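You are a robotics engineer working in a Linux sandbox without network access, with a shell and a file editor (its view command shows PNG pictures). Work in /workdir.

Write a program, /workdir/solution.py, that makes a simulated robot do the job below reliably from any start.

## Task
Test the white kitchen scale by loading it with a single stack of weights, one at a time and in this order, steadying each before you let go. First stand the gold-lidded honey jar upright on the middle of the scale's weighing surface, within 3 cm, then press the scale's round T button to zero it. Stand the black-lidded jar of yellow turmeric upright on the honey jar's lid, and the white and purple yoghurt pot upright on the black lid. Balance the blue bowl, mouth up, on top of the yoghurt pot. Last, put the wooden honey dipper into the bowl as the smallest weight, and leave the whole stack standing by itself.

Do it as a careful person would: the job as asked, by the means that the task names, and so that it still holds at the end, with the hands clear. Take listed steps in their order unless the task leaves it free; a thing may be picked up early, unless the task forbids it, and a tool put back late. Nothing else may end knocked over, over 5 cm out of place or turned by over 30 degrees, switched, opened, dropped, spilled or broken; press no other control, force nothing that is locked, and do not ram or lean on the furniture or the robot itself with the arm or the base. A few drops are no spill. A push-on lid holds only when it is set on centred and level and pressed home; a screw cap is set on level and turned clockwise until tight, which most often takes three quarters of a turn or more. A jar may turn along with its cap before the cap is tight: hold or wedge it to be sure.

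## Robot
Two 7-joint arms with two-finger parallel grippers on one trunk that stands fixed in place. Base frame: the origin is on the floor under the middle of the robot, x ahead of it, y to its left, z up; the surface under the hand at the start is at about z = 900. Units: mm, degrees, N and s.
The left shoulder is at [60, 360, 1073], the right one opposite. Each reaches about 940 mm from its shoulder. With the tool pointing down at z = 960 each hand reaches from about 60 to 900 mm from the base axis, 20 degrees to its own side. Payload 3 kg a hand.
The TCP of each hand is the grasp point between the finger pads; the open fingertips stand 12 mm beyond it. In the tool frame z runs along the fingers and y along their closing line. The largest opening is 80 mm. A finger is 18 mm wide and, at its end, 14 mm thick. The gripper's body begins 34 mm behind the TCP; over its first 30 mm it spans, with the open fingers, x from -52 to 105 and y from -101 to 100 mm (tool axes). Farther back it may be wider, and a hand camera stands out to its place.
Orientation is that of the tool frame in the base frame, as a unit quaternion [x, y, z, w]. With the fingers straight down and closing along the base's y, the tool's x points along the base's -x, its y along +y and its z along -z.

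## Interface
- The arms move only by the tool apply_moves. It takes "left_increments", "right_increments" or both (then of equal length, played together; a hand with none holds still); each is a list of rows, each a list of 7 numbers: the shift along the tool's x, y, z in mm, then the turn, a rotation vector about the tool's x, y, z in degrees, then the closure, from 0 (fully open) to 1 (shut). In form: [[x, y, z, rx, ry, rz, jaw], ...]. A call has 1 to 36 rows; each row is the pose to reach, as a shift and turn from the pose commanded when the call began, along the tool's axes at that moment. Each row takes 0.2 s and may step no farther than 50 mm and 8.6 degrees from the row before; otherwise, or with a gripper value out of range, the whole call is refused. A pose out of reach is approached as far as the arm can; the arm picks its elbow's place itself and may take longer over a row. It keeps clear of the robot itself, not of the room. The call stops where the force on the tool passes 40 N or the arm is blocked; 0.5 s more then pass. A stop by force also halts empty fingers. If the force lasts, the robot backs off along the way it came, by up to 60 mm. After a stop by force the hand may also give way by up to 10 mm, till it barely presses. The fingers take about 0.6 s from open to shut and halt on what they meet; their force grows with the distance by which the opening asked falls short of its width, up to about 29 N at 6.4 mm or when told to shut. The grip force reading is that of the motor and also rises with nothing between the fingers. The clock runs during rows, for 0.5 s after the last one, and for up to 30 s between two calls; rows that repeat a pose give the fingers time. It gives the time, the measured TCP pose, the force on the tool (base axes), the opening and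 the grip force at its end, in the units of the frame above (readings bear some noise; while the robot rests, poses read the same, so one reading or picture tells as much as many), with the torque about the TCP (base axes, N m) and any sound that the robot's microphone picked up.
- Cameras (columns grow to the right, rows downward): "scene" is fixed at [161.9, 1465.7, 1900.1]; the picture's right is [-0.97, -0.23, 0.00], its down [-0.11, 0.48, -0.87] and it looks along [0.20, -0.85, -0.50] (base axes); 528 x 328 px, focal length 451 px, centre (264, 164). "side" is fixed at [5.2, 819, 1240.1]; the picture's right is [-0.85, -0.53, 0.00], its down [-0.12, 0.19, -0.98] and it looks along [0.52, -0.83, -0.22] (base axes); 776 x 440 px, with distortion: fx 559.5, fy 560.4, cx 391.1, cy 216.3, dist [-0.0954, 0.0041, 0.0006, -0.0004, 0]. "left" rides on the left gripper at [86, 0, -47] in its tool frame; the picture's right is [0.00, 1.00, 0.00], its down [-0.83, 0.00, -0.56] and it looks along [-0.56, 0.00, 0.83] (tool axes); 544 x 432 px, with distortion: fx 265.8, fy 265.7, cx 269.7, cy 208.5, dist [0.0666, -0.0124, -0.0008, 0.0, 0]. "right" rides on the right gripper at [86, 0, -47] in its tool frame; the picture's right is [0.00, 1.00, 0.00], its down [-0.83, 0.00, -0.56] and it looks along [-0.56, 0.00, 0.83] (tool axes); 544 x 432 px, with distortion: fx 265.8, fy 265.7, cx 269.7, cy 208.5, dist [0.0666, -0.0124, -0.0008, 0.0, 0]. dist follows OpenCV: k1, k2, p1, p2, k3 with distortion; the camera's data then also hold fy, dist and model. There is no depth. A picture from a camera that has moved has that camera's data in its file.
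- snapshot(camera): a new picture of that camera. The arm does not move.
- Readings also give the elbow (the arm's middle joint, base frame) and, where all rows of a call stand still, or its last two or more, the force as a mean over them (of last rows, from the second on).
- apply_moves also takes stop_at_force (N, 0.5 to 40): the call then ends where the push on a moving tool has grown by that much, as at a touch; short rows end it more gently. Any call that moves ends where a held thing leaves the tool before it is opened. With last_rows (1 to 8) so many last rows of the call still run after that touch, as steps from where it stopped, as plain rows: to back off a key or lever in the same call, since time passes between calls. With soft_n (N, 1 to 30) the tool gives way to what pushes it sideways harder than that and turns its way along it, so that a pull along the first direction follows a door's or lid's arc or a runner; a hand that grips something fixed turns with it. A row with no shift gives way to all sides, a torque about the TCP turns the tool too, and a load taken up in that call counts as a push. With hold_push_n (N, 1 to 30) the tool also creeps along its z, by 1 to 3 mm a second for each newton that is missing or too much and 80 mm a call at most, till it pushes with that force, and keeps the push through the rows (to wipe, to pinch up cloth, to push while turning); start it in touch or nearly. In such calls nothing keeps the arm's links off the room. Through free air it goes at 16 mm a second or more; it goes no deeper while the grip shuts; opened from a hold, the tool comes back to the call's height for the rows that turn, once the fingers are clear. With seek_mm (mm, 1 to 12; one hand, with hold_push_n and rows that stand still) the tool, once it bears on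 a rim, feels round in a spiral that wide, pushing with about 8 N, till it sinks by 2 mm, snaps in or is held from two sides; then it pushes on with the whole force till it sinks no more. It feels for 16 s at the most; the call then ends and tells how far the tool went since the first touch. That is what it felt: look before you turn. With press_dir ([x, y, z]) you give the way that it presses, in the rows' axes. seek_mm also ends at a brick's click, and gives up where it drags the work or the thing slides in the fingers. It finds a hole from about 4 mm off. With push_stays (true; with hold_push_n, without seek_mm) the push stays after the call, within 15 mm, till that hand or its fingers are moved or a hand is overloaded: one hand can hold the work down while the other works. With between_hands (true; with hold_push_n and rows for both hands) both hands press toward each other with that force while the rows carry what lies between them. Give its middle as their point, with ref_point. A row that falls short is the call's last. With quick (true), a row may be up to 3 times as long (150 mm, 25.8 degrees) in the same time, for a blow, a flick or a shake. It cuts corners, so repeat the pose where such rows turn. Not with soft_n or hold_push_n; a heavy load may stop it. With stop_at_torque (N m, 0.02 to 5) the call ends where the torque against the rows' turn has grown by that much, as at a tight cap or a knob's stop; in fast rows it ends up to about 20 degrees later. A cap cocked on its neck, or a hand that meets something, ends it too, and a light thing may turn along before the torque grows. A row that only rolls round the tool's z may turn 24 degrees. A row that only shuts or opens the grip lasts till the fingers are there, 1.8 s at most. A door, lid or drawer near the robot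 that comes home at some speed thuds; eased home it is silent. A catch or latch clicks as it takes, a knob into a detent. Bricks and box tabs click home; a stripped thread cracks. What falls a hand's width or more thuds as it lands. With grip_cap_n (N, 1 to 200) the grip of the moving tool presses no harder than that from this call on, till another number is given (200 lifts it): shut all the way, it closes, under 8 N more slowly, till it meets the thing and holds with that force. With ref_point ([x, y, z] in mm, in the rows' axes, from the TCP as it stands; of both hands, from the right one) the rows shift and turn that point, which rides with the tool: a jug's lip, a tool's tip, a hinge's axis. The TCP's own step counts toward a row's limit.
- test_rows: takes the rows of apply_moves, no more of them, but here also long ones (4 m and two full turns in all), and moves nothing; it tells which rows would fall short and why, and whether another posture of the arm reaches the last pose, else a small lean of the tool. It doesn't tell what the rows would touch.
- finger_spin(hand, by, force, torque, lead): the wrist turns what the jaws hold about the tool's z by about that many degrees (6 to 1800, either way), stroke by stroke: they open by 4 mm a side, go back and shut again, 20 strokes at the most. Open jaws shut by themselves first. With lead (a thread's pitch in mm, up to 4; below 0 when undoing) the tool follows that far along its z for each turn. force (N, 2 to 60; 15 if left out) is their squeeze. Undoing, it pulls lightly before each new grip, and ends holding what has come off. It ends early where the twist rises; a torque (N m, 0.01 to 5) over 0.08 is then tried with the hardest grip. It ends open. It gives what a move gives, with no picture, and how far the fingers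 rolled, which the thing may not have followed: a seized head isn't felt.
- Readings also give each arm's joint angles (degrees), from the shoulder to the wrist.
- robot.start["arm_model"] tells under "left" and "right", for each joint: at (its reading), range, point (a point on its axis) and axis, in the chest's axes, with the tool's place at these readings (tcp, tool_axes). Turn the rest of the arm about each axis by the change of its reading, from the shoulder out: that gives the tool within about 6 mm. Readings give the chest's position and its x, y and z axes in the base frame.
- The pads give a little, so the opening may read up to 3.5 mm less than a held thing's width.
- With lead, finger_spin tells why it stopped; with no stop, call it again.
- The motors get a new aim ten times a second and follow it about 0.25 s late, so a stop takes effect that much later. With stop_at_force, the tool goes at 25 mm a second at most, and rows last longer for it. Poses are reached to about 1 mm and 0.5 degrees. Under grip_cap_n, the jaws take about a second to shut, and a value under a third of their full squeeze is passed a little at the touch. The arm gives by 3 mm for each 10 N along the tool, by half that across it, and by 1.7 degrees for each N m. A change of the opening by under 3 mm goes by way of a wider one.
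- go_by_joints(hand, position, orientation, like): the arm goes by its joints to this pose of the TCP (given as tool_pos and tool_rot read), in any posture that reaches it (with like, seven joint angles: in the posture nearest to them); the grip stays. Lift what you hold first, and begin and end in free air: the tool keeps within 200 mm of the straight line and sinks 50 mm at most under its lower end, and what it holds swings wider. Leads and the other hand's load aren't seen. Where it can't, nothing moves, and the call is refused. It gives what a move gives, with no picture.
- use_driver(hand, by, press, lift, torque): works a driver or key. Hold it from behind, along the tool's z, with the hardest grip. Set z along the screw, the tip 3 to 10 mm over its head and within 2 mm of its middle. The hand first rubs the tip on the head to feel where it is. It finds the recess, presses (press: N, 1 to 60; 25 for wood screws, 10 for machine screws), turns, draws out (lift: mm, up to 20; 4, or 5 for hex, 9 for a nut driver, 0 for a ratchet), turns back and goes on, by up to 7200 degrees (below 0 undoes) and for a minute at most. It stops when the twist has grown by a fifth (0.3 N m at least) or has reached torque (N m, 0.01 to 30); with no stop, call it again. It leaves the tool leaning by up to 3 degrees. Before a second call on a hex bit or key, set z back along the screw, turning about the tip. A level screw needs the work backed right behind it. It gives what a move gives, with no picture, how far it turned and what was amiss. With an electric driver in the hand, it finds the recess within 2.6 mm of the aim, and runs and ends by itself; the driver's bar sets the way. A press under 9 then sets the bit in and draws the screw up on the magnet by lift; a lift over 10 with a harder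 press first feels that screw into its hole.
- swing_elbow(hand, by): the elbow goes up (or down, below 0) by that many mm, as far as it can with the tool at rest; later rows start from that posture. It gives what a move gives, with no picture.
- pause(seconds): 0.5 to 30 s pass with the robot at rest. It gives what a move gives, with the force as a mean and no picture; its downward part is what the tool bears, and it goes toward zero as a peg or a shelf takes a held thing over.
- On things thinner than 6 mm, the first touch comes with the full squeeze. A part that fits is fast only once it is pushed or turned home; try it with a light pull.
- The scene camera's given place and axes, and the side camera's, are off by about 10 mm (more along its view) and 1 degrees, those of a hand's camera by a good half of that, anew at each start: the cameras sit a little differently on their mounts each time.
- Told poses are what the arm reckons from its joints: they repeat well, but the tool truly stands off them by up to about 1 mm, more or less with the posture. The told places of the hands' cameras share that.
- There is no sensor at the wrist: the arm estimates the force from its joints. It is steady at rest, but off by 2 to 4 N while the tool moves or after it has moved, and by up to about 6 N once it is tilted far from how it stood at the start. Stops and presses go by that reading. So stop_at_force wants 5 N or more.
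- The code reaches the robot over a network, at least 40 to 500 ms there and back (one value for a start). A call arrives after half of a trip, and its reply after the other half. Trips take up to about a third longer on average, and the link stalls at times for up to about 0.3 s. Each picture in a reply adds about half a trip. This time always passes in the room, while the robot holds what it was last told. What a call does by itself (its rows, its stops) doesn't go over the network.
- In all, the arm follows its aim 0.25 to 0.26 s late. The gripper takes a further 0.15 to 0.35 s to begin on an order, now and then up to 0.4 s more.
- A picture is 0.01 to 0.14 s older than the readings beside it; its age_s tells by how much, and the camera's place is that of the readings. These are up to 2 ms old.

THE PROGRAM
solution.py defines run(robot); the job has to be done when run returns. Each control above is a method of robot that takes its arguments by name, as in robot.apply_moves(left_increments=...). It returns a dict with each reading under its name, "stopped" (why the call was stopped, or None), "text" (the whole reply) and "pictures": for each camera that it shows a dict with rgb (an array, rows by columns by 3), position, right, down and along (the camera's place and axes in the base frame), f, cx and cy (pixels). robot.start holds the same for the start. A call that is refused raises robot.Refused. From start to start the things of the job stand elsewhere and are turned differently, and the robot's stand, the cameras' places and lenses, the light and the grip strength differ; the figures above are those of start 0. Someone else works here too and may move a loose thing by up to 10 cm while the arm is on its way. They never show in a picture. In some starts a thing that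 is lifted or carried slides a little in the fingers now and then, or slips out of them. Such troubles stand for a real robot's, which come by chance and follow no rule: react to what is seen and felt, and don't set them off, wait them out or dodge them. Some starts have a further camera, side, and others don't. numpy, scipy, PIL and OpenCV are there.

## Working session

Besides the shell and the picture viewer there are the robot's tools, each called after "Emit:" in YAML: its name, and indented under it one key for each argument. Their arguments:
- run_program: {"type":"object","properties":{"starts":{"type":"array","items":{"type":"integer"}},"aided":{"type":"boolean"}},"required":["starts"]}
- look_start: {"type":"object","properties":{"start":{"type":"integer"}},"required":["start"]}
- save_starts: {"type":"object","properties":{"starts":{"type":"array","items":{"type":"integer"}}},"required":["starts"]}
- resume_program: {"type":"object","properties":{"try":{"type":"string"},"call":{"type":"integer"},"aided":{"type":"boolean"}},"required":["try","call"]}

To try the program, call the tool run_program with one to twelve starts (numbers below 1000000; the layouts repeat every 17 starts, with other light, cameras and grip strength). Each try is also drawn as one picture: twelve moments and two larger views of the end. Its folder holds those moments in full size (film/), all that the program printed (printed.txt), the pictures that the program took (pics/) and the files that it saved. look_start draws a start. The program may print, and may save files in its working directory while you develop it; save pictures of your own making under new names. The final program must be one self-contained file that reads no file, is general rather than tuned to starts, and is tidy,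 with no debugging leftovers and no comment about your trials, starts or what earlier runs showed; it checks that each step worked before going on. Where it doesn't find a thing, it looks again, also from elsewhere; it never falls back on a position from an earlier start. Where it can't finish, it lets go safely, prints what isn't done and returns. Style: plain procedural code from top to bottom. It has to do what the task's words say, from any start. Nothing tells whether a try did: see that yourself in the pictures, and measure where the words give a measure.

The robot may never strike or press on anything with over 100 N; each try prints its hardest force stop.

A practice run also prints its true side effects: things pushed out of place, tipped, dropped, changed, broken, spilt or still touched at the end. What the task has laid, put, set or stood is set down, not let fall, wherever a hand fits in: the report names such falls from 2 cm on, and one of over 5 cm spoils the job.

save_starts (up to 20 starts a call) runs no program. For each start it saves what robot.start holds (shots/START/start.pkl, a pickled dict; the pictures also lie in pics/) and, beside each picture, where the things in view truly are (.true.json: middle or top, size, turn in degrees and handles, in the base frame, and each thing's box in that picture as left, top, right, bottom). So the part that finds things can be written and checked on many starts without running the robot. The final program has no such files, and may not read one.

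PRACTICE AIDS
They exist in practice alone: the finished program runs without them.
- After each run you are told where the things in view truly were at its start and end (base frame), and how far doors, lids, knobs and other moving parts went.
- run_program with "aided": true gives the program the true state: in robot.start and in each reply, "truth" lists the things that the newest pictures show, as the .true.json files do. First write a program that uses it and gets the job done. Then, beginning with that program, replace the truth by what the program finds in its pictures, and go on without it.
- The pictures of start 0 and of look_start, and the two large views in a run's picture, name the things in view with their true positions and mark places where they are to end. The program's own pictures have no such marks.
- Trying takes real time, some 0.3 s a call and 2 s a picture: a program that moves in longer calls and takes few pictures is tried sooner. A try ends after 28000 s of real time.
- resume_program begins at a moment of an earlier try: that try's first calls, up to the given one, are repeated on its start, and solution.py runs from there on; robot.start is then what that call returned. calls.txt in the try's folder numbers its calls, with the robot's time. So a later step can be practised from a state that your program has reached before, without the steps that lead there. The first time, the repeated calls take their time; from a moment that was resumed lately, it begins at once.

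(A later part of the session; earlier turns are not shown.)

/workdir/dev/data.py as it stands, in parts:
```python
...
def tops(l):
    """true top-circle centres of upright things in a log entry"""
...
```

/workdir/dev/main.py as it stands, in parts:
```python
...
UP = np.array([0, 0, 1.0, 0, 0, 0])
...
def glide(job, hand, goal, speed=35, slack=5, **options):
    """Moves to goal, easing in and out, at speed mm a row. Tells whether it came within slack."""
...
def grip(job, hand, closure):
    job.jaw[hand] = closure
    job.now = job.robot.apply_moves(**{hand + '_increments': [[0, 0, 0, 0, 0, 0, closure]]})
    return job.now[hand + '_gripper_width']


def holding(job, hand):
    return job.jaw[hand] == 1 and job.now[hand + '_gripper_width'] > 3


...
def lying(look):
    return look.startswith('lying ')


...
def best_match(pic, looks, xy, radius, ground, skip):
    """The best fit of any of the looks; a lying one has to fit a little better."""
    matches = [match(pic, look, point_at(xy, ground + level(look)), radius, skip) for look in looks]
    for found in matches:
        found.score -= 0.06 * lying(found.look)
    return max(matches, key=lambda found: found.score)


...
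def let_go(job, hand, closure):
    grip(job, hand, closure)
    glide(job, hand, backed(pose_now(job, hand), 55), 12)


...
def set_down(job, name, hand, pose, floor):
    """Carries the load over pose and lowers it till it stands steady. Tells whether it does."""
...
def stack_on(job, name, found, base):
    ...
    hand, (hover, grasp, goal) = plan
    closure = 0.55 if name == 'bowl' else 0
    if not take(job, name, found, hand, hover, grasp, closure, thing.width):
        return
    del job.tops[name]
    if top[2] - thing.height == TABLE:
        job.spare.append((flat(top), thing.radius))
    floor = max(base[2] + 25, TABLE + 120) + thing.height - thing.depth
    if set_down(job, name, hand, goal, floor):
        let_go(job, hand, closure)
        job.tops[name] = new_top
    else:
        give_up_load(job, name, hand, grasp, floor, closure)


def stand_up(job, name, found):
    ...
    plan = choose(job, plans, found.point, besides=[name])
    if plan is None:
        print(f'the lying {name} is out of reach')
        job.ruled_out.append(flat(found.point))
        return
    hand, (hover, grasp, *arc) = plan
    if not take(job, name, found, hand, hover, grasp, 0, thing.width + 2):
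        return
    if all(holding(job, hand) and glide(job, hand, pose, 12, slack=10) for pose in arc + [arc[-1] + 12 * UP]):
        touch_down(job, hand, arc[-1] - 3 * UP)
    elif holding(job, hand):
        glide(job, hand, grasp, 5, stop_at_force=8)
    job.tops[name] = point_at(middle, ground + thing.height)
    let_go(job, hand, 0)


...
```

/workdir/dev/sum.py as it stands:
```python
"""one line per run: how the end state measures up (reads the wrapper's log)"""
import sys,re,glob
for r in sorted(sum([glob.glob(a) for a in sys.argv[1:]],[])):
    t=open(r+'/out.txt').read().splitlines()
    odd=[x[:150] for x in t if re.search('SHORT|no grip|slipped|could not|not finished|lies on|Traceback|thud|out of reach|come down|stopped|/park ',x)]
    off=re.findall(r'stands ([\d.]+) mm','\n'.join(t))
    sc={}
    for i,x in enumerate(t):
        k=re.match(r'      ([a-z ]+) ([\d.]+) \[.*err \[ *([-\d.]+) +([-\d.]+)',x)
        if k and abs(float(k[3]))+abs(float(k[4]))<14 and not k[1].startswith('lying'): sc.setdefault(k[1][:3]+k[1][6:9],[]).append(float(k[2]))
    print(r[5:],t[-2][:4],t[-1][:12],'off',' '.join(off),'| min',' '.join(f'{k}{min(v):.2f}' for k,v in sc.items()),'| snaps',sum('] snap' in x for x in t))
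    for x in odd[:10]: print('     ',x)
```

Emit:
resume_program:
  try: "runs/027_start154"
  call: 233
  aided: true

```text
start 154: the program ran to its end; ended at 435 s after 7 calls; force stops 0; side effects: yoghurt tipped; picture: runs/029_start154/film.png
truly, at the start (base frame, mm): honey jar middle [337.0, -388.0, 948.0], turned 175.0 degrees; kitchen scale pan top [488.0, 50.0, 918.0], turned -90.0 degrees; kitchen scale tare button middle [384.0, -5.0, 919.0], slid to -0.0 (shut 0.0, open 2.0); turmeric jar middle [617.0, 196.0, 943.0], turned -144.0 degrees; lid middle [337.0, -388.0, 992.0], turned 175.0 degrees; yoghurt pot middle [369.0, 286.0, 934.0], turned -123.0 degrees; black jar lid middle [617.0, 196.0, 982.0], turned -144.0 degrees; cereal bowl middle [550.0, -183.0, 934.0], turned -90.0 degrees; honey dipper middle [827.0, -98.0, 908.0], turned -132.0 degrees; cooktop plus key middle [578.0, 476.0, 958.0], slid to -0.0 (shut 0.0, open 2.0); tea strainer middle [565.0, -450.0, 924.0], turned 82.0 degrees; wooden spoon middle [680.0, 365.0, 908.0], turned 2.0 degrees; cooktop minus key middle [578.0, 527.0, 958.0], slid to -0.0 (shut 0.0, open 2.0); glass mug middle [698.0, -450.0, 961.0], turned -125.0 degrees; kitchen scale middle [470.0, 50.0, 909.0], turned -90.0 degrees; steel saucepan middle [730.0, 657.0, 1020.0], turned 106.0 degrees
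truly, at the end (base frame, mm): honey jar middle [489.0, 49.0, 966.0], turned 178.0 degrees; kitchen scale pan top [488.0, 50.0, 918.0], turned -90.0 degrees; kitchen scale tare button middle [384.0, -5.0, 919.0], slid to -0.0 (shut 0.0, open 2.0); turmeric jar middle [489.0, 50.0, 1060.0], turned -145.0 degrees; lid middle [489.0, 49.0, 1010.0], turned 178.0 degrees; yoghurt pot middle [457.0, 291.0, 930.0], turned -161.0 degrees; black jar lid middle [489.0, 50.0, 1099.0], turned -145.0 degrees; cereal bowl middle [550.0, -183.0, 934.0], turned -90.0 degrees; honey dipper middle [827.0, -98.0, 908.0], turned -132.0 degrees; kitchen scale middle [470.0, 50.0, 909.0], turned -90.0 degrees; dried flower middle [744.0, 154.0, 921.0], turned -90.0 degrees; glass mug middle [790.0, 38.0, 969.0], turned -90.0 degrees; dried flower middle [794.0, 175.0, 922.0], turned -90.0 degrees; white plate middle [790.0, 48.0, 910.0], turned -90.0 degrees; tea strainer middle [565.0, -450.0, 924.0], turned 82.0 degrees; top drawer unit drawer middle [491.0, 50.0, 779.0], slid to 0.0 (shut 0.0, open 475.0)
truly, parts that move: kitchen scale tare button slides from 0 (shut) to 2 (open) mm: -0 at the start, -0 to 1.5 on the way, -0 at the end; cooktop plus key slides from 0 (shut) to 2 (open) mm: -0 at the start, -0 to -0 on the way, -0 at the end; cooktop minus key slides from 0 (shut) to 2 (open) mm: -0 at the start, -0 to -0 on the way, -0 at the end; top drawer unit drawer slides from 0 (shut) to 475 (open) mm: 0 at the start, 0 to 0 on the way, 0 at the end; tea cupboard drawer slides from 0 (shut) to 475 (open) mm: 0 at the start, 0 to 0 on the way, 0 at the end; cooktop power key slides from 0 (shut) to 2 (open) mm: -0 at the start, -0 to -0 on the way, -0 at the end; second drawer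 unit drawer slides from 0 (shut) to 475 (open) mm: 0 at the start, 0 to 0 on the way, 0 at the end
[489.6, 49.5, 1165.3] [-0.5, 1.1, 0.4]
[489.6, 49.4, 1165.2] [-0.7, 1.4, 5.8]
[489.6, 49.4, 1165.2] [-0.4, 1.2, 5.4]
held [('yoghurt pot', [488.0, 50.0, 1140.0], 0), ('black jar lid', [489.0, 50.0, 1099.0], 0)]
[489.6, 49.4, 1165.2] 79.9 None
open [('yoghurt pot', [488.0, 58.0, 1140.0], 0), ('black jar lid', [489.0, 50.0, 1099.0], 0)]
None
up55 [('yoghurt pot', [457.0, 291.0, 930.0], 83), ('black jar lid', [489.0, 50.0, 1099.0], 0)]
```

```bash
cd /workdir; cat > solution.py <<'E'
def run(robot):
    def tell(tag,cam='left'):
        r=robot.snapshot(camera=cam)
        print(tag,[(t['name'],t['centre'],t['tilt']) for t in r['truth'] if t['name'] in('yoghurt pot','black jar lid')])
    s=robot.start; print(s['left_tool_pos'],s['left_wrist_force'])
    c=1-(s['left_gripper_width']+4)/80
    r=robot.apply_moves(left_increments=[[0,0,0,0,0,0,c]]); print(r['left_tool_pos'],r['left_gripper_width'],r.get('heard')); tell('loose')
    r=robot.apply_moves(left_increments=[[0,0,2.5,0,0,0,c],[0,0,5,0,0,0,c]]); print(r['left_tool_pos'],r['left_wrist_force'],r['stopped']); tell('down')
    r=robot.apply_moves(left_increments=[[0,0,0,0,0,0,0]]); print(r['left_tool_pos'],r['left_gripper_width'],r.get('heard')); tell('open')
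    r=robot.apply_moves(left_increments=[[0,0,-11*i,0,0,0,0] for i in (1,2,3,4,5)]); print(r.get('heard')); tell('up55')
E
```

```text
(no output)
```

Emit:
resume_program:
  try: "runs/027_start154"
  call: 235
  aided: true

```text
start 154: the program ran to its end; ended at 438 s after 8 calls; force stops 0; side effects: none; picture: runs/030_start154/film.png
truly, at the start (base frame, mm): honey jar middle [337.0, -388.0, 948.0], turned 175.0 degrees; kitchen scale pan top [488.0, 50.0, 918.0], turned -90.0 degrees; kitchen scale tare button middle [384.0, -5.0, 919.0], slid to -0.0 (shut 0.0, open 2.0); turmeric jar middle [617.0, 196.0, 943.0], turned -144.0 degrees; lid middle [337.0, -388.0, 992.0], turned 175.0 degrees; yoghurt pot middle [369.0, 286.0, 934.0], turned -123.0 degrees; black jar lid middle [617.0, 196.0, 982.0], turned -144.0 degrees; cereal bowl middle [550.0, -183.0, 934.0], turned -90.0 degrees; honey dipper middle [827.0, -98.0, 908.0], turned -132.0 degrees; cooktop plus key middle [578.0, 476.0, 958.0], slid to -0.0 (shut 0.0, open 2.0); tea strainer middle [565.0, -450.0, 924.0], turned 82.0 degrees; wooden spoon middle [680.0, 365.0, 908.0], turned 2.0 degrees; cooktop minus key middle [578.0, 527.0, 958.0], slid to -0.0 (shut 0.0, open 2.0); glass mug middle [698.0, -450.0, 961.0], turned -125.0 degrees; kitchen scale middle [470.0, 50.0, 909.0], turned -90.0 degrees; steel saucepan middle [730.0, 657.0, 1020.0], turned 106.0 degrees
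truly, at the end (base frame, mm): honey jar middle [489.0, 49.0, 966.0], turned 178.0 degrees; kitchen scale pan top [488.0, 50.0, 918.0], turned -90.0 degrees; kitchen scale tare button middle [384.0, -5.0, 919.0], slid to -0.0 (shut 0.0, open 2.0); turmeric jar middle [489.0, 50.0, 1060.0], turned -145.0 degrees; lid middle [489.0, 49.0, 1010.0], turned 178.0 degrees; yoghurt pot middle [488.0, 52.0, 1141.0], turned -117.0 degrees; black jar lid middle [489.0, 50.0, 1099.0], turned -145.0 degrees; cereal bowl middle [550.0, -183.0, 934.0], turned -90.0 degrees; honey dipper middle [827.0, -98.0, 908.0], turned -132.0 degrees; kitchen scale middle [470.0, 50.0, 909.0], turned -90.0 degrees; dried flower middle [744.0, 154.0, 921.0], turned -90.0 degrees; glass mug middle [790.0, 38.0, 969.0], turned -90.0 degrees; dried flower middle [794.0, 175.0, 922.0], turned -90.0 degrees; white plate middle [790.0, 48.0, 910.0], turned -90.0 degrees; tea strainer middle [565.0, -450.0, 924.0], turned 82.0 degrees; top drawer unit drawer middle [491.0, 50.0, 779.0], slid to 0.0 (shut 0.0, open 475.0)
truly, parts that move: kitchen scale tare button slides from 0 (shut) to 2 (open) mm: -0 at the start, -0 to -0 on the way, -0 at the end; cooktop plus key slides from 0 (shut) to 2 (open) mm: -0 at the start, -0 to -0 on the way, -0 at the end; cooktop minus key slides from 0 (shut) to 2 (open) mm: -0 at the start, -0 to -0 on the way, -0 at the end; top drawer unit drawer slides from 0 (shut) to 475 (open) mm: 0 at the start, 0 to 0 on the way, 0 at the end
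[489.6, 49.5, 1165.2] [-0.3, 1.1, 2.0]
[489.6, 49.5, 1165.2] 66.5 None
loose [('yoghurt pot', [488.0, 52.0, 1140.0], 0), ('black jar lid', [489.0, 50.0, 1099.0], 0)]
[489.9, 49.4, 1159.1] [0.1, 1.3, 1.1] None
down [('yoghurt pot', [488.0, 52.0, 1140.0], 0), ('black jar lid', [489.0, 50.0, 1099.0], 0)]
[489.8, 49.3, 1159.0] 79.9 None
open [('yoghurt pot', [488.0, 52.0, 1141.0], 0), ('black jar lid', [489.0, 50.0, 1099.0], 0)]
None
up55 [('yoghurt pot', [488.0, 52.0, 1141.0], 0), ('black jar lid', [489.0, 50.0, 1099.0], 0)]
```

```bash
cd /workdir; python3 - <<'E'
s=open('dev/main.py').read()
def rep(old,new):
    global s
    assert s.count(old)==1,old
    s=s.replace(old,new)
rep("""    if set_down(job, name, hand, goal, floor):
        let_go(job, hand, closure)
        job.tops[name] = new_top
""","""    if set_down(job, name, hand, goal, floor):
        if name == 'yoghurt pot':       # its rim may rest on the pads: they loosen and sink clear before they part
            grip(job, hand, 1 - (job.now[hand + '_gripper_width'] + 4) / 80)
            glide(job, hand, goal, 3, stop_at_force=8)
        let_go(job, hand, closure)
        job.tops[name] = new_top
""")
rep("""    for found in matches:
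        found.score -= 0.06 * lying(found.look)
    return max(matches, key=lambda found: found.score)
""","""    return max(matches, key=lambda found: found.score - 0.06 * lying(found.look))
""")
rep("""    if all(holding(job, hand) and glide(job, hand, pose, 12, slack=10) for pose in arc + [arc[-1] + 12 * UP]):
""","""    if all(holding(job, hand) and glide(job, hand, pose, 12, slack=10, stop_at_force=20)
           for pose in arc + [arc[-1] + 12 * UP]):
""")
open('dev/main.py','w').write(s)
E
awk 'length>120{print FILENAME": "FNR": "length}' dev/main.py; printf "import sys; sys.path.insert(0,'/workdir/dev')\nfrom knock2 import run\n" > solution.py
```

```text
(no output)
```

Emit:
run_program:
  starts: [149,155,156,157]
  aided: true

```text
start 149: the program ran to its end; ended at 797 s after 387 calls; force stops 0; side effects: none; picture: runs/031_start149/film.png
truly, at the start (base frame, mm): honey jar middle [449.0, -395.0, 948.0], turned -8.0 degrees; kitchen scale pan top [588.0, -50.0, 918.0], turned -90.0 degrees; kitchen scale tare button middle [484.0, -105.0, 919.0], slid to -0.0 (shut 0.0, open 2.0); turmeric jar middle [545.0, 262.0, 943.0], turned -104.0 degrees; lid middle [449.0, -395.0, 992.0], turned -8.0 degrees; yoghurt pot middle [585.0, 95.0, 934.0], turned 154.0 degrees; black jar lid middle [545.0, 262.0, 982.0], turned -105.0 degrees; cereal bowl middle [650.0, -283.0, 934.0], turned -90.0 degrees; honey dipper middle [927.0, -198.0, 908.0], turned -132.0 degrees; cooktop plus key middle [678.0, 376.0, 958.0], slid to -0.0 (shut 0.0, open 2.0); kitchen scale middle [570.0, -50.0, 909.0], turned -90.0 degrees; cooktop minus key middle [678.0, 427.0, 958.0], slid to -0.0 (shut 0.0, open 2.0); tea strainer middle [665.0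, -550.0, 924.0], turned 82.0 degrees; wooden spoon middle [780.0, 265.0, 908.0], turned 2.0 degrees
truly, at the end (base frame, mm): honey jar middle [588.0, -49.0, 966.0], turned -81.0 degrees; kitchen scale pan top [588.0, -50.0, 918.0], turned -90.0 degrees; kitchen scale tare button middle [484.0, -105.0, 919.0], slid to -0.0 (shut 0.0, open 2.0); turmeric jar middle [586.0, -48.0, 1060.0], turned -25.0 degrees; lid middle [588.0, -49.0, 1010.0], turned -81.0 degrees; yoghurt pot middle [588.0, -47.0, 1141.0], turned 42.0 degrees; black jar lid middle [586.0, -48.0, 1099.0], turned -25.0 degrees; cereal bowl middle [585.0, -44.0, 1208.0], turned -88.0 degrees; honey dipper middle [585.0, -44.0, 1204.0], turned -148.0 degrees
truly, parts that move: kitchen scale tare button slides from 0 (shut) to 2 (open) mm: -0 at the start, -0 to 1.6 on the way, -0 at the end; cooktop plus key slides from 0 (shut) to 2 (open) mm: -0 at the start, -0 to -0 on the way, -0 at the end; cooktop minus key slides from 0 (shut) to 2 (open) mm: -0 at the start, -0 to -0 on the way, -0 at the end; cooktop power key slides from 0 (shut) to 2 (open) mm: -0 at the start, -0 to -0 on the way, -0 at the end; top drawer unit drawer slides from 0 (shut) to 475 (open) mm: 0 at the start, 0 to 0 on the way, 0 at the end; pan cupboard drawer slides from 0 (shut) to 475 (open) mm: 0 at the start, 0 to 0 on the way, 0 at the end; tea cupboard drawer slides from 0 (shut) to 475 (open) mm: 0 at the start, 0 to 0 on the way, 0 at the end; second drawer unit drawer slides from 0 (shut) to 475 (open) mm: 0 at the start, 0 to 0 on the way, 0 at the end

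start 155: the program ran to its end; ended at 599 s after 306 calls; force stops 0; side effects: none; picture: runs/031_start155/film.png
truly, at the start (base frame, mm): honey jar middle [411.0, -211.0, 948.0], turned 170.0 degrees; kitchen scale pan top [488.0, 50.0, 918.0], turned -90.0 degrees; kitchen scale tare button middle [384.0, -5.0, 919.0], slid to -0.0 (shut 0.0, open 2.0); turmeric jar middle [626.0, 269.0, 943.0], turned -174.0 degrees; lid middle [411.0, -211.0, 992.0], turned 170.0 degrees; yoghurt pot middle [340.0, 385.0, 934.0], turned 117.0 degrees; black jar lid middle [626.0, 269.0, 982.0], turned -174.0 degrees; cereal bowl middle [550.0, -183.0, 934.0], turned -90.0 degrees; honey dipper middle [827.0, -98.0, 908.0], turned -132.0 degrees; cooktop plus key middle [578.0, 476.0, 958.0], slid to -0.0 (shut 0.0, open 2.0); wooden spoon middle [680.0, 365.0, 908.0], turned 2.0 degrees; glass mug middle [698.0, -450.0, 961.0], turned -125.0 degrees; kitchen scale middle [470.0, 50.0, 909.0], turned -90.0 degrees; dried flower middle [744.0, 154.0, 921.0], turned -90.0 degrees; lid middle [920.0, -440.0, 1085.0], turned -100.0 degrees; tea strainer middle [565.0, -450.0, 924.0], turned 82.0 degrees
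truly, at the end (base frame, mm): honey jar middle [489.0, 50.0, 966.0], turned 126.0 degrees; kitchen scale pan top [488.0, 50.0, 918.0], turned -90.0 degrees; kitchen scale tare button middle [384.0, -5.0, 919.0], slid to -0.0 (shut 0.0, open 2.0); turmeric jar middle [487.0, 50.0, 1060.0], turned 146.0 degrees; lid middle [489.0, 50.0, 1010.0], turned 126.0 degrees; yoghurt pot middle [490.0, 50.0, 1141.0], turned 79.0 degrees; black jar lid middle [487.0, 50.0, 1099.0], turned 146.0 degrees; cereal bowl middle [486.0, 54.0, 1208.0], turned -87.0 degrees; honey dipper middle [489.0, 57.0, 1205.0], turned -136.0 degrees; tea strainer middle [565.0, -450.0, 924.0], turned 82.0 degrees; teaspoon middle [350.0, -600.0, 907.0], turned -90.0 degrees
truly, parts that move: kitchen scale tare button slides from 0 (shut) to 2 (open) mm: -0 at the start, -0 to 1.5 on the way, -0 at the end; cooktop plus key slides from 0 (shut) to 2 (open) mm: -0 at the start, -0 to -0 on the way, -0 at the end; cooktop minus key slides from 0 (shut) to 2 (open) mm: -0 at the start, -0 to -0 on the way, -0 at the end; cooktop power key slides from 0 (shut) to 2 (open) mm: -0 at the start, -0 to -0 on the way, -0 at the end; top drawer unit drawer slides from 0 (shut) to 475 (open) mm: 0 at the start, 0 to 0 on the way, 0 at the end

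start 156: the program ran to its end; ended at 592 s after 313 calls; force stops 0; side effects: none; picture: runs/031_start156/film.png
truly, at the start (base frame, mm): honey jar middle [427.0, -384.0, 948.0], turned 83.0 degrees; kitchen scale pan top [538.0, 0.0, 918.0], turned -90.0 degrees; kitchen scale tare button middle [434.0, -55.0, 919.0], slid to -0.0 (shut 0.0, open 2.0); turmeric jar middle [410.0, 169.0, 943.0], turned 168.0 degrees; lid middle [427.0, -384.0, 992.0], turned 83.0 degrees; yoghurt pot middle [384.0, 411.0, 934.0], turned -31.0 degrees; black jar lid middle [410.0, 169.0, 982.0], turned 168.0 degrees; cereal bowl middle [600.0, -233.0, 934.0], turned -90.0 degrees; honey dipper middle [877.0, -148.0, 908.0], turned -132.0 degrees; tea strainer middle [615.0, -500.0, 924.0], turned 82.0 degrees; kitchen scale middle [520.0, 0.0, 909.0], turned -90.0 degrees; glass mug middle [748.0, -500.0, 961.0], turned -125.0 degrees
truly, at the end (base frame, mm): honey jar middle [540.0, 1.0, 966.0], turned 80.0 degrees; kitchen scale pan top [538.0, 0.0, 918.0], turned -90.0 degrees; kitchen scale tare button middle [434.0, -55.0, 919.0], slid to -0.0 (shut 0.0, open 2.0); turmeric jar middle [538.0, 2.0, 1060.0], turned 170.0 degrees; lid middle [540.0, 1.0, 1010.0], turned 80.0 degrees; yoghurt pot middle [537.0, 0.0, 1141.0], turned -30.0 degrees; black jar lid middle [538.0, 2.0, 1099.0], turned 170.0 degrees; cereal bowl middle [539.0, 4.0, 1208.0], turned -87.0 degrees; honey dipper middle [539.0, 4.0, 1204.0], turned -144.0 degrees
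truly, parts that move: kitchen scale tare button slides from 0 (shut) to 2 (open) mm: -0 at the start, -0 to 1.5 on the way, -0 at the end; cooktop plus key slides from 0 (shut) to 2 (open) mm: -0 at the start, -0 to -0 on the way, -0 at the end; cooktop minus key slides from 0 (shut) to 2 (open) mm: -0 at the start, -0 to -0 on the way, -0 at the end; top drawer unit drawer slides from 0 (shut) to 475 (open) mm: 0 at the start, 0 to 0 on the way, 0 at the end; tea cupboard drawer slides from 0 (shut) to 475 (open) mm: 0 at the start, 0 to 0 on the way, 0 at the end; second drawer unit drawer slides from 0 (shut) to 475 (open) mm: 0 at the start, 0 to 0 on the way, 0 at the end; pan cupboard drawer slides from 0 (shut) to 475 (open) mm: 0 at the start, 0 to 0 on the way, 0 at the end; cooktop power key slides from 0 (shut) to 2 (open) mm: -0 at the start, -0 to -0 on the way, -0 at the end

start 157: the program ran to its end; ended at 461 s after 265 calls; force stops 1, the hardest at 43 N; side effects: none; picture: runs/031_start157/film.png
truly, at the start (base frame, mm): honey jar middle [358.0, -303.0, 948.0], turned 46.0 degrees; kitchen scale pan top [438.0, 50.0, 918.0], turned -90.0 degrees; turmeric jar middle [422.0, 375.0, 943.0], turned 151.0 degrees; lid middle [358.0, -303.0, 992.0], turned 46.0 degrees; yoghurt pot middle [301.0, 230.0, 934.0], turned 116.0 degrees; black jar lid middle [422.0, 375.0, 982.0], turned 151.0 degrees; cereal bowl middle [500.0, -183.0, 934.0], turned -90.0 degrees; honey dipper middle [777.0, -98.0, 908.0], turned -132.0 degrees; cooktop plus key middle [528.0, 476.0, 958.0], slid to -0.0 (shut 0.0, open 2.0); wooden spoon middle [630.0, 365.0, 908.0], turned 2.0 degrees; dried flower middle [694.0, 154.0, 921.0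], turned -90.0 degrees; glass mug middle [740.0, 38.0, 969.0], turned -90.0 degrees; dried flower middle [744.0, 175.0, 922.0], turned -90.0 degrees; kitchen scale middle [420.0, 50.0, 909.0], turned -90.0 degrees; cooktop minus key middle [528.0, 527.0, 958.0], slid to -0.0 (shut 0.0, open 2.0); white plate middle [740.0, 48.0, 910.0], turned -90.0 degrees
truly, at the end (base frame, mm): honey jar middle [438.0, 48.0, 966.0], turned 82.0 degrees; kitchen scale pan top [438.0, 50.0, 918.0], turned -90.0 degrees; kitchen scale tare button middle [334.0, -5.0, 919.0], slid to -0.0 (shut 0.0, open 2.0); turmeric jar middle [440.0, 48.0, 1060.0], turned 148.0 degrees; lid middle [438.0, 48.0, 1010.0], turned 82.0 degrees; yoghurt pot middle [442.0, 48.0, 1141.0], turned 116.0 degrees; black jar lid middle [440.0, 48.0, 1099.0], turned 148.0 degrees; cereal bowl middle [439.0, 51.0, 1208.0], turned -88.0 degrees; honey dipper middle [441.0, 52.0, 1205.0], turned -132.0 degrees; cooktop plus key middle [528.0, 476.0, 958.0], slid to -0.0 (shut 0.0, open 2.0); cooktop minus key middle [528.0, 527.0, 958.0], slid to -0.0 (shut 0.0, open 2.0); tea strainer middle [515.0, -450.0, 924.0], turned 82.0 degrees; teaspoon middle [300.0, -600.0, 907.0], turned -90.0 degrees
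truly, parts that move: cooktop plus key slides from 0 (shut) to 2 (open) mm: -0 at the start, -0 to -0 on the way, -0 at the end; cooktop minus key slides from 0 (shut) to 2 (open) mm: -0 at the start, -0 to -0 on the way, -0 at the end; kitchen scale tare button slides from 0 (shut) to 2 (open) mm: -0 at the start, -0 to 1.5 on the way, -0 at the end; top drawer unit drawer slides from 0 (shut) to 475 (open) mm: 0 at the start, 0 to 0 on the way, 0 at the end; cooktop power key slides from 0 (shut) to 2 (open) mm: -0 at the start, -0 to -0 on the way, -0 at the end; pan cupboard drawer slides from 0 (shut) to 475 (open) mm: 0 at the start, 0 to 0 on the way, 0 at the end; second drawer unit drawer slides from 0 (shut) to 475 (open) mm: 0 at the start, 0 to 0 on the way, 0 at the end
```

```bash
cd /workdir; python3 dev/sum.py 'runs/031*' | cut -c1-170; cp dev/main.py solution.py
```

```text
031_start149 done clock 797.0  off 2.0 1.8 0.9 2.3 | min but0.91 honjar0.00 turic 0.42 yogt p0.00 bow0.75 dip0.81 dip in0.67 | snaps 55
      [20] SHORT left [ 511.7 -183.3 1106.4  -70.    20.     0. ] -> [ 494.3 -161.8 1107.8  -69.9   19.9   -0.1]
      [63] SHORT right [ 350. -400. 1290.    0.   20.    0.] -> [ 395.6 -382.2 1106.8  129.1   58.2   -0.6]
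      [64] measure/look_at/choose/park right [ 350.4 -400.  1290.3] w 79.8 F [-0.3, 1.8, -1.1]  
      the honey jar lies on its side; standing it up
      the honey jar lies on its side; standing it up
      the turmeric jar lies on its side; standing it up
      the turmeric jar lies on its side; standing it up
      [239] SHORT left [ 537.8  240.7  985.5 -206.3   68.     0. ] -> [ 547.1  237.8  992.6 -206.1   53.7    0.1]
      the yoghurt pot lies on its side; standing it up
      [291] SHORT left [ 665.2   94.3 1083.9  -12.5   20.     0. ] -> [ 584.3  129.4 1070.   -36.7  -39.6   -0.3]
031_start155 done clock 599.2  off 1.1 0.3 1.3 3.1 | min but0.92 honjar0.00 turic 0.96 yogt p0.00 bow0.83 dip0.84 dip in0.69 | snaps 48
      the honey jar lies on its side; standing it up
      the turmeric jar lies on its side; standing it up
      [181] SHORT left [ 662.1  272.  1002.2   33.    68.     1.1] -> [ 656.1  273.4 1002.1   33.    68.     1.1]
      the yoghurt pot lies on its side; standing it up
031_start156 done clock 592.1  off 1.6 2.1 1.1 2.3 | min but0.93 honjar0.00 turic 0.32 yogt p0.00 bow0.82 dip0.83 dip in0.78 | snaps 49
      the honey jar lies on its side; standing it up
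      the turmeric jar lies on its side; standing it up
      [172] SHORT left [ 433.1  167.   985.5 -183.7   68.     0. ] -> [ 439.2  164.2  989.8 -183.7   60.2   -0.4]
      the yoghurt pot lies on its side; standing it up
      [230] measure/look_at/choose/park right [ 351.7 -400.3 1291.6] w 80.0 F [-0.8, 1.4, -0.2]  
031_start157 done clock 461.2  off 0.4 1.7 0.5 2.5 | min but0.94 honjar0.00 turic 0.85 yogt p0.95 bow0.79 dip0.88 dip in0.70 | snaps 45
      [90] glide left [327.9 234.6 973.7] w 10.3 F [-0.9, 0.2, 0.6] stopped in row 6 (left hand): the force on the tool passed its limit at 43 N (the readin
      the honey jar lies on its side; standing it up
      the turmeric jar lies on its side; standing it up
```

```bash
cd /workdir; cmp dev/main.py solution.py && echo same; cp dev/main.py dev/main_v2.py
```

```text
same
```

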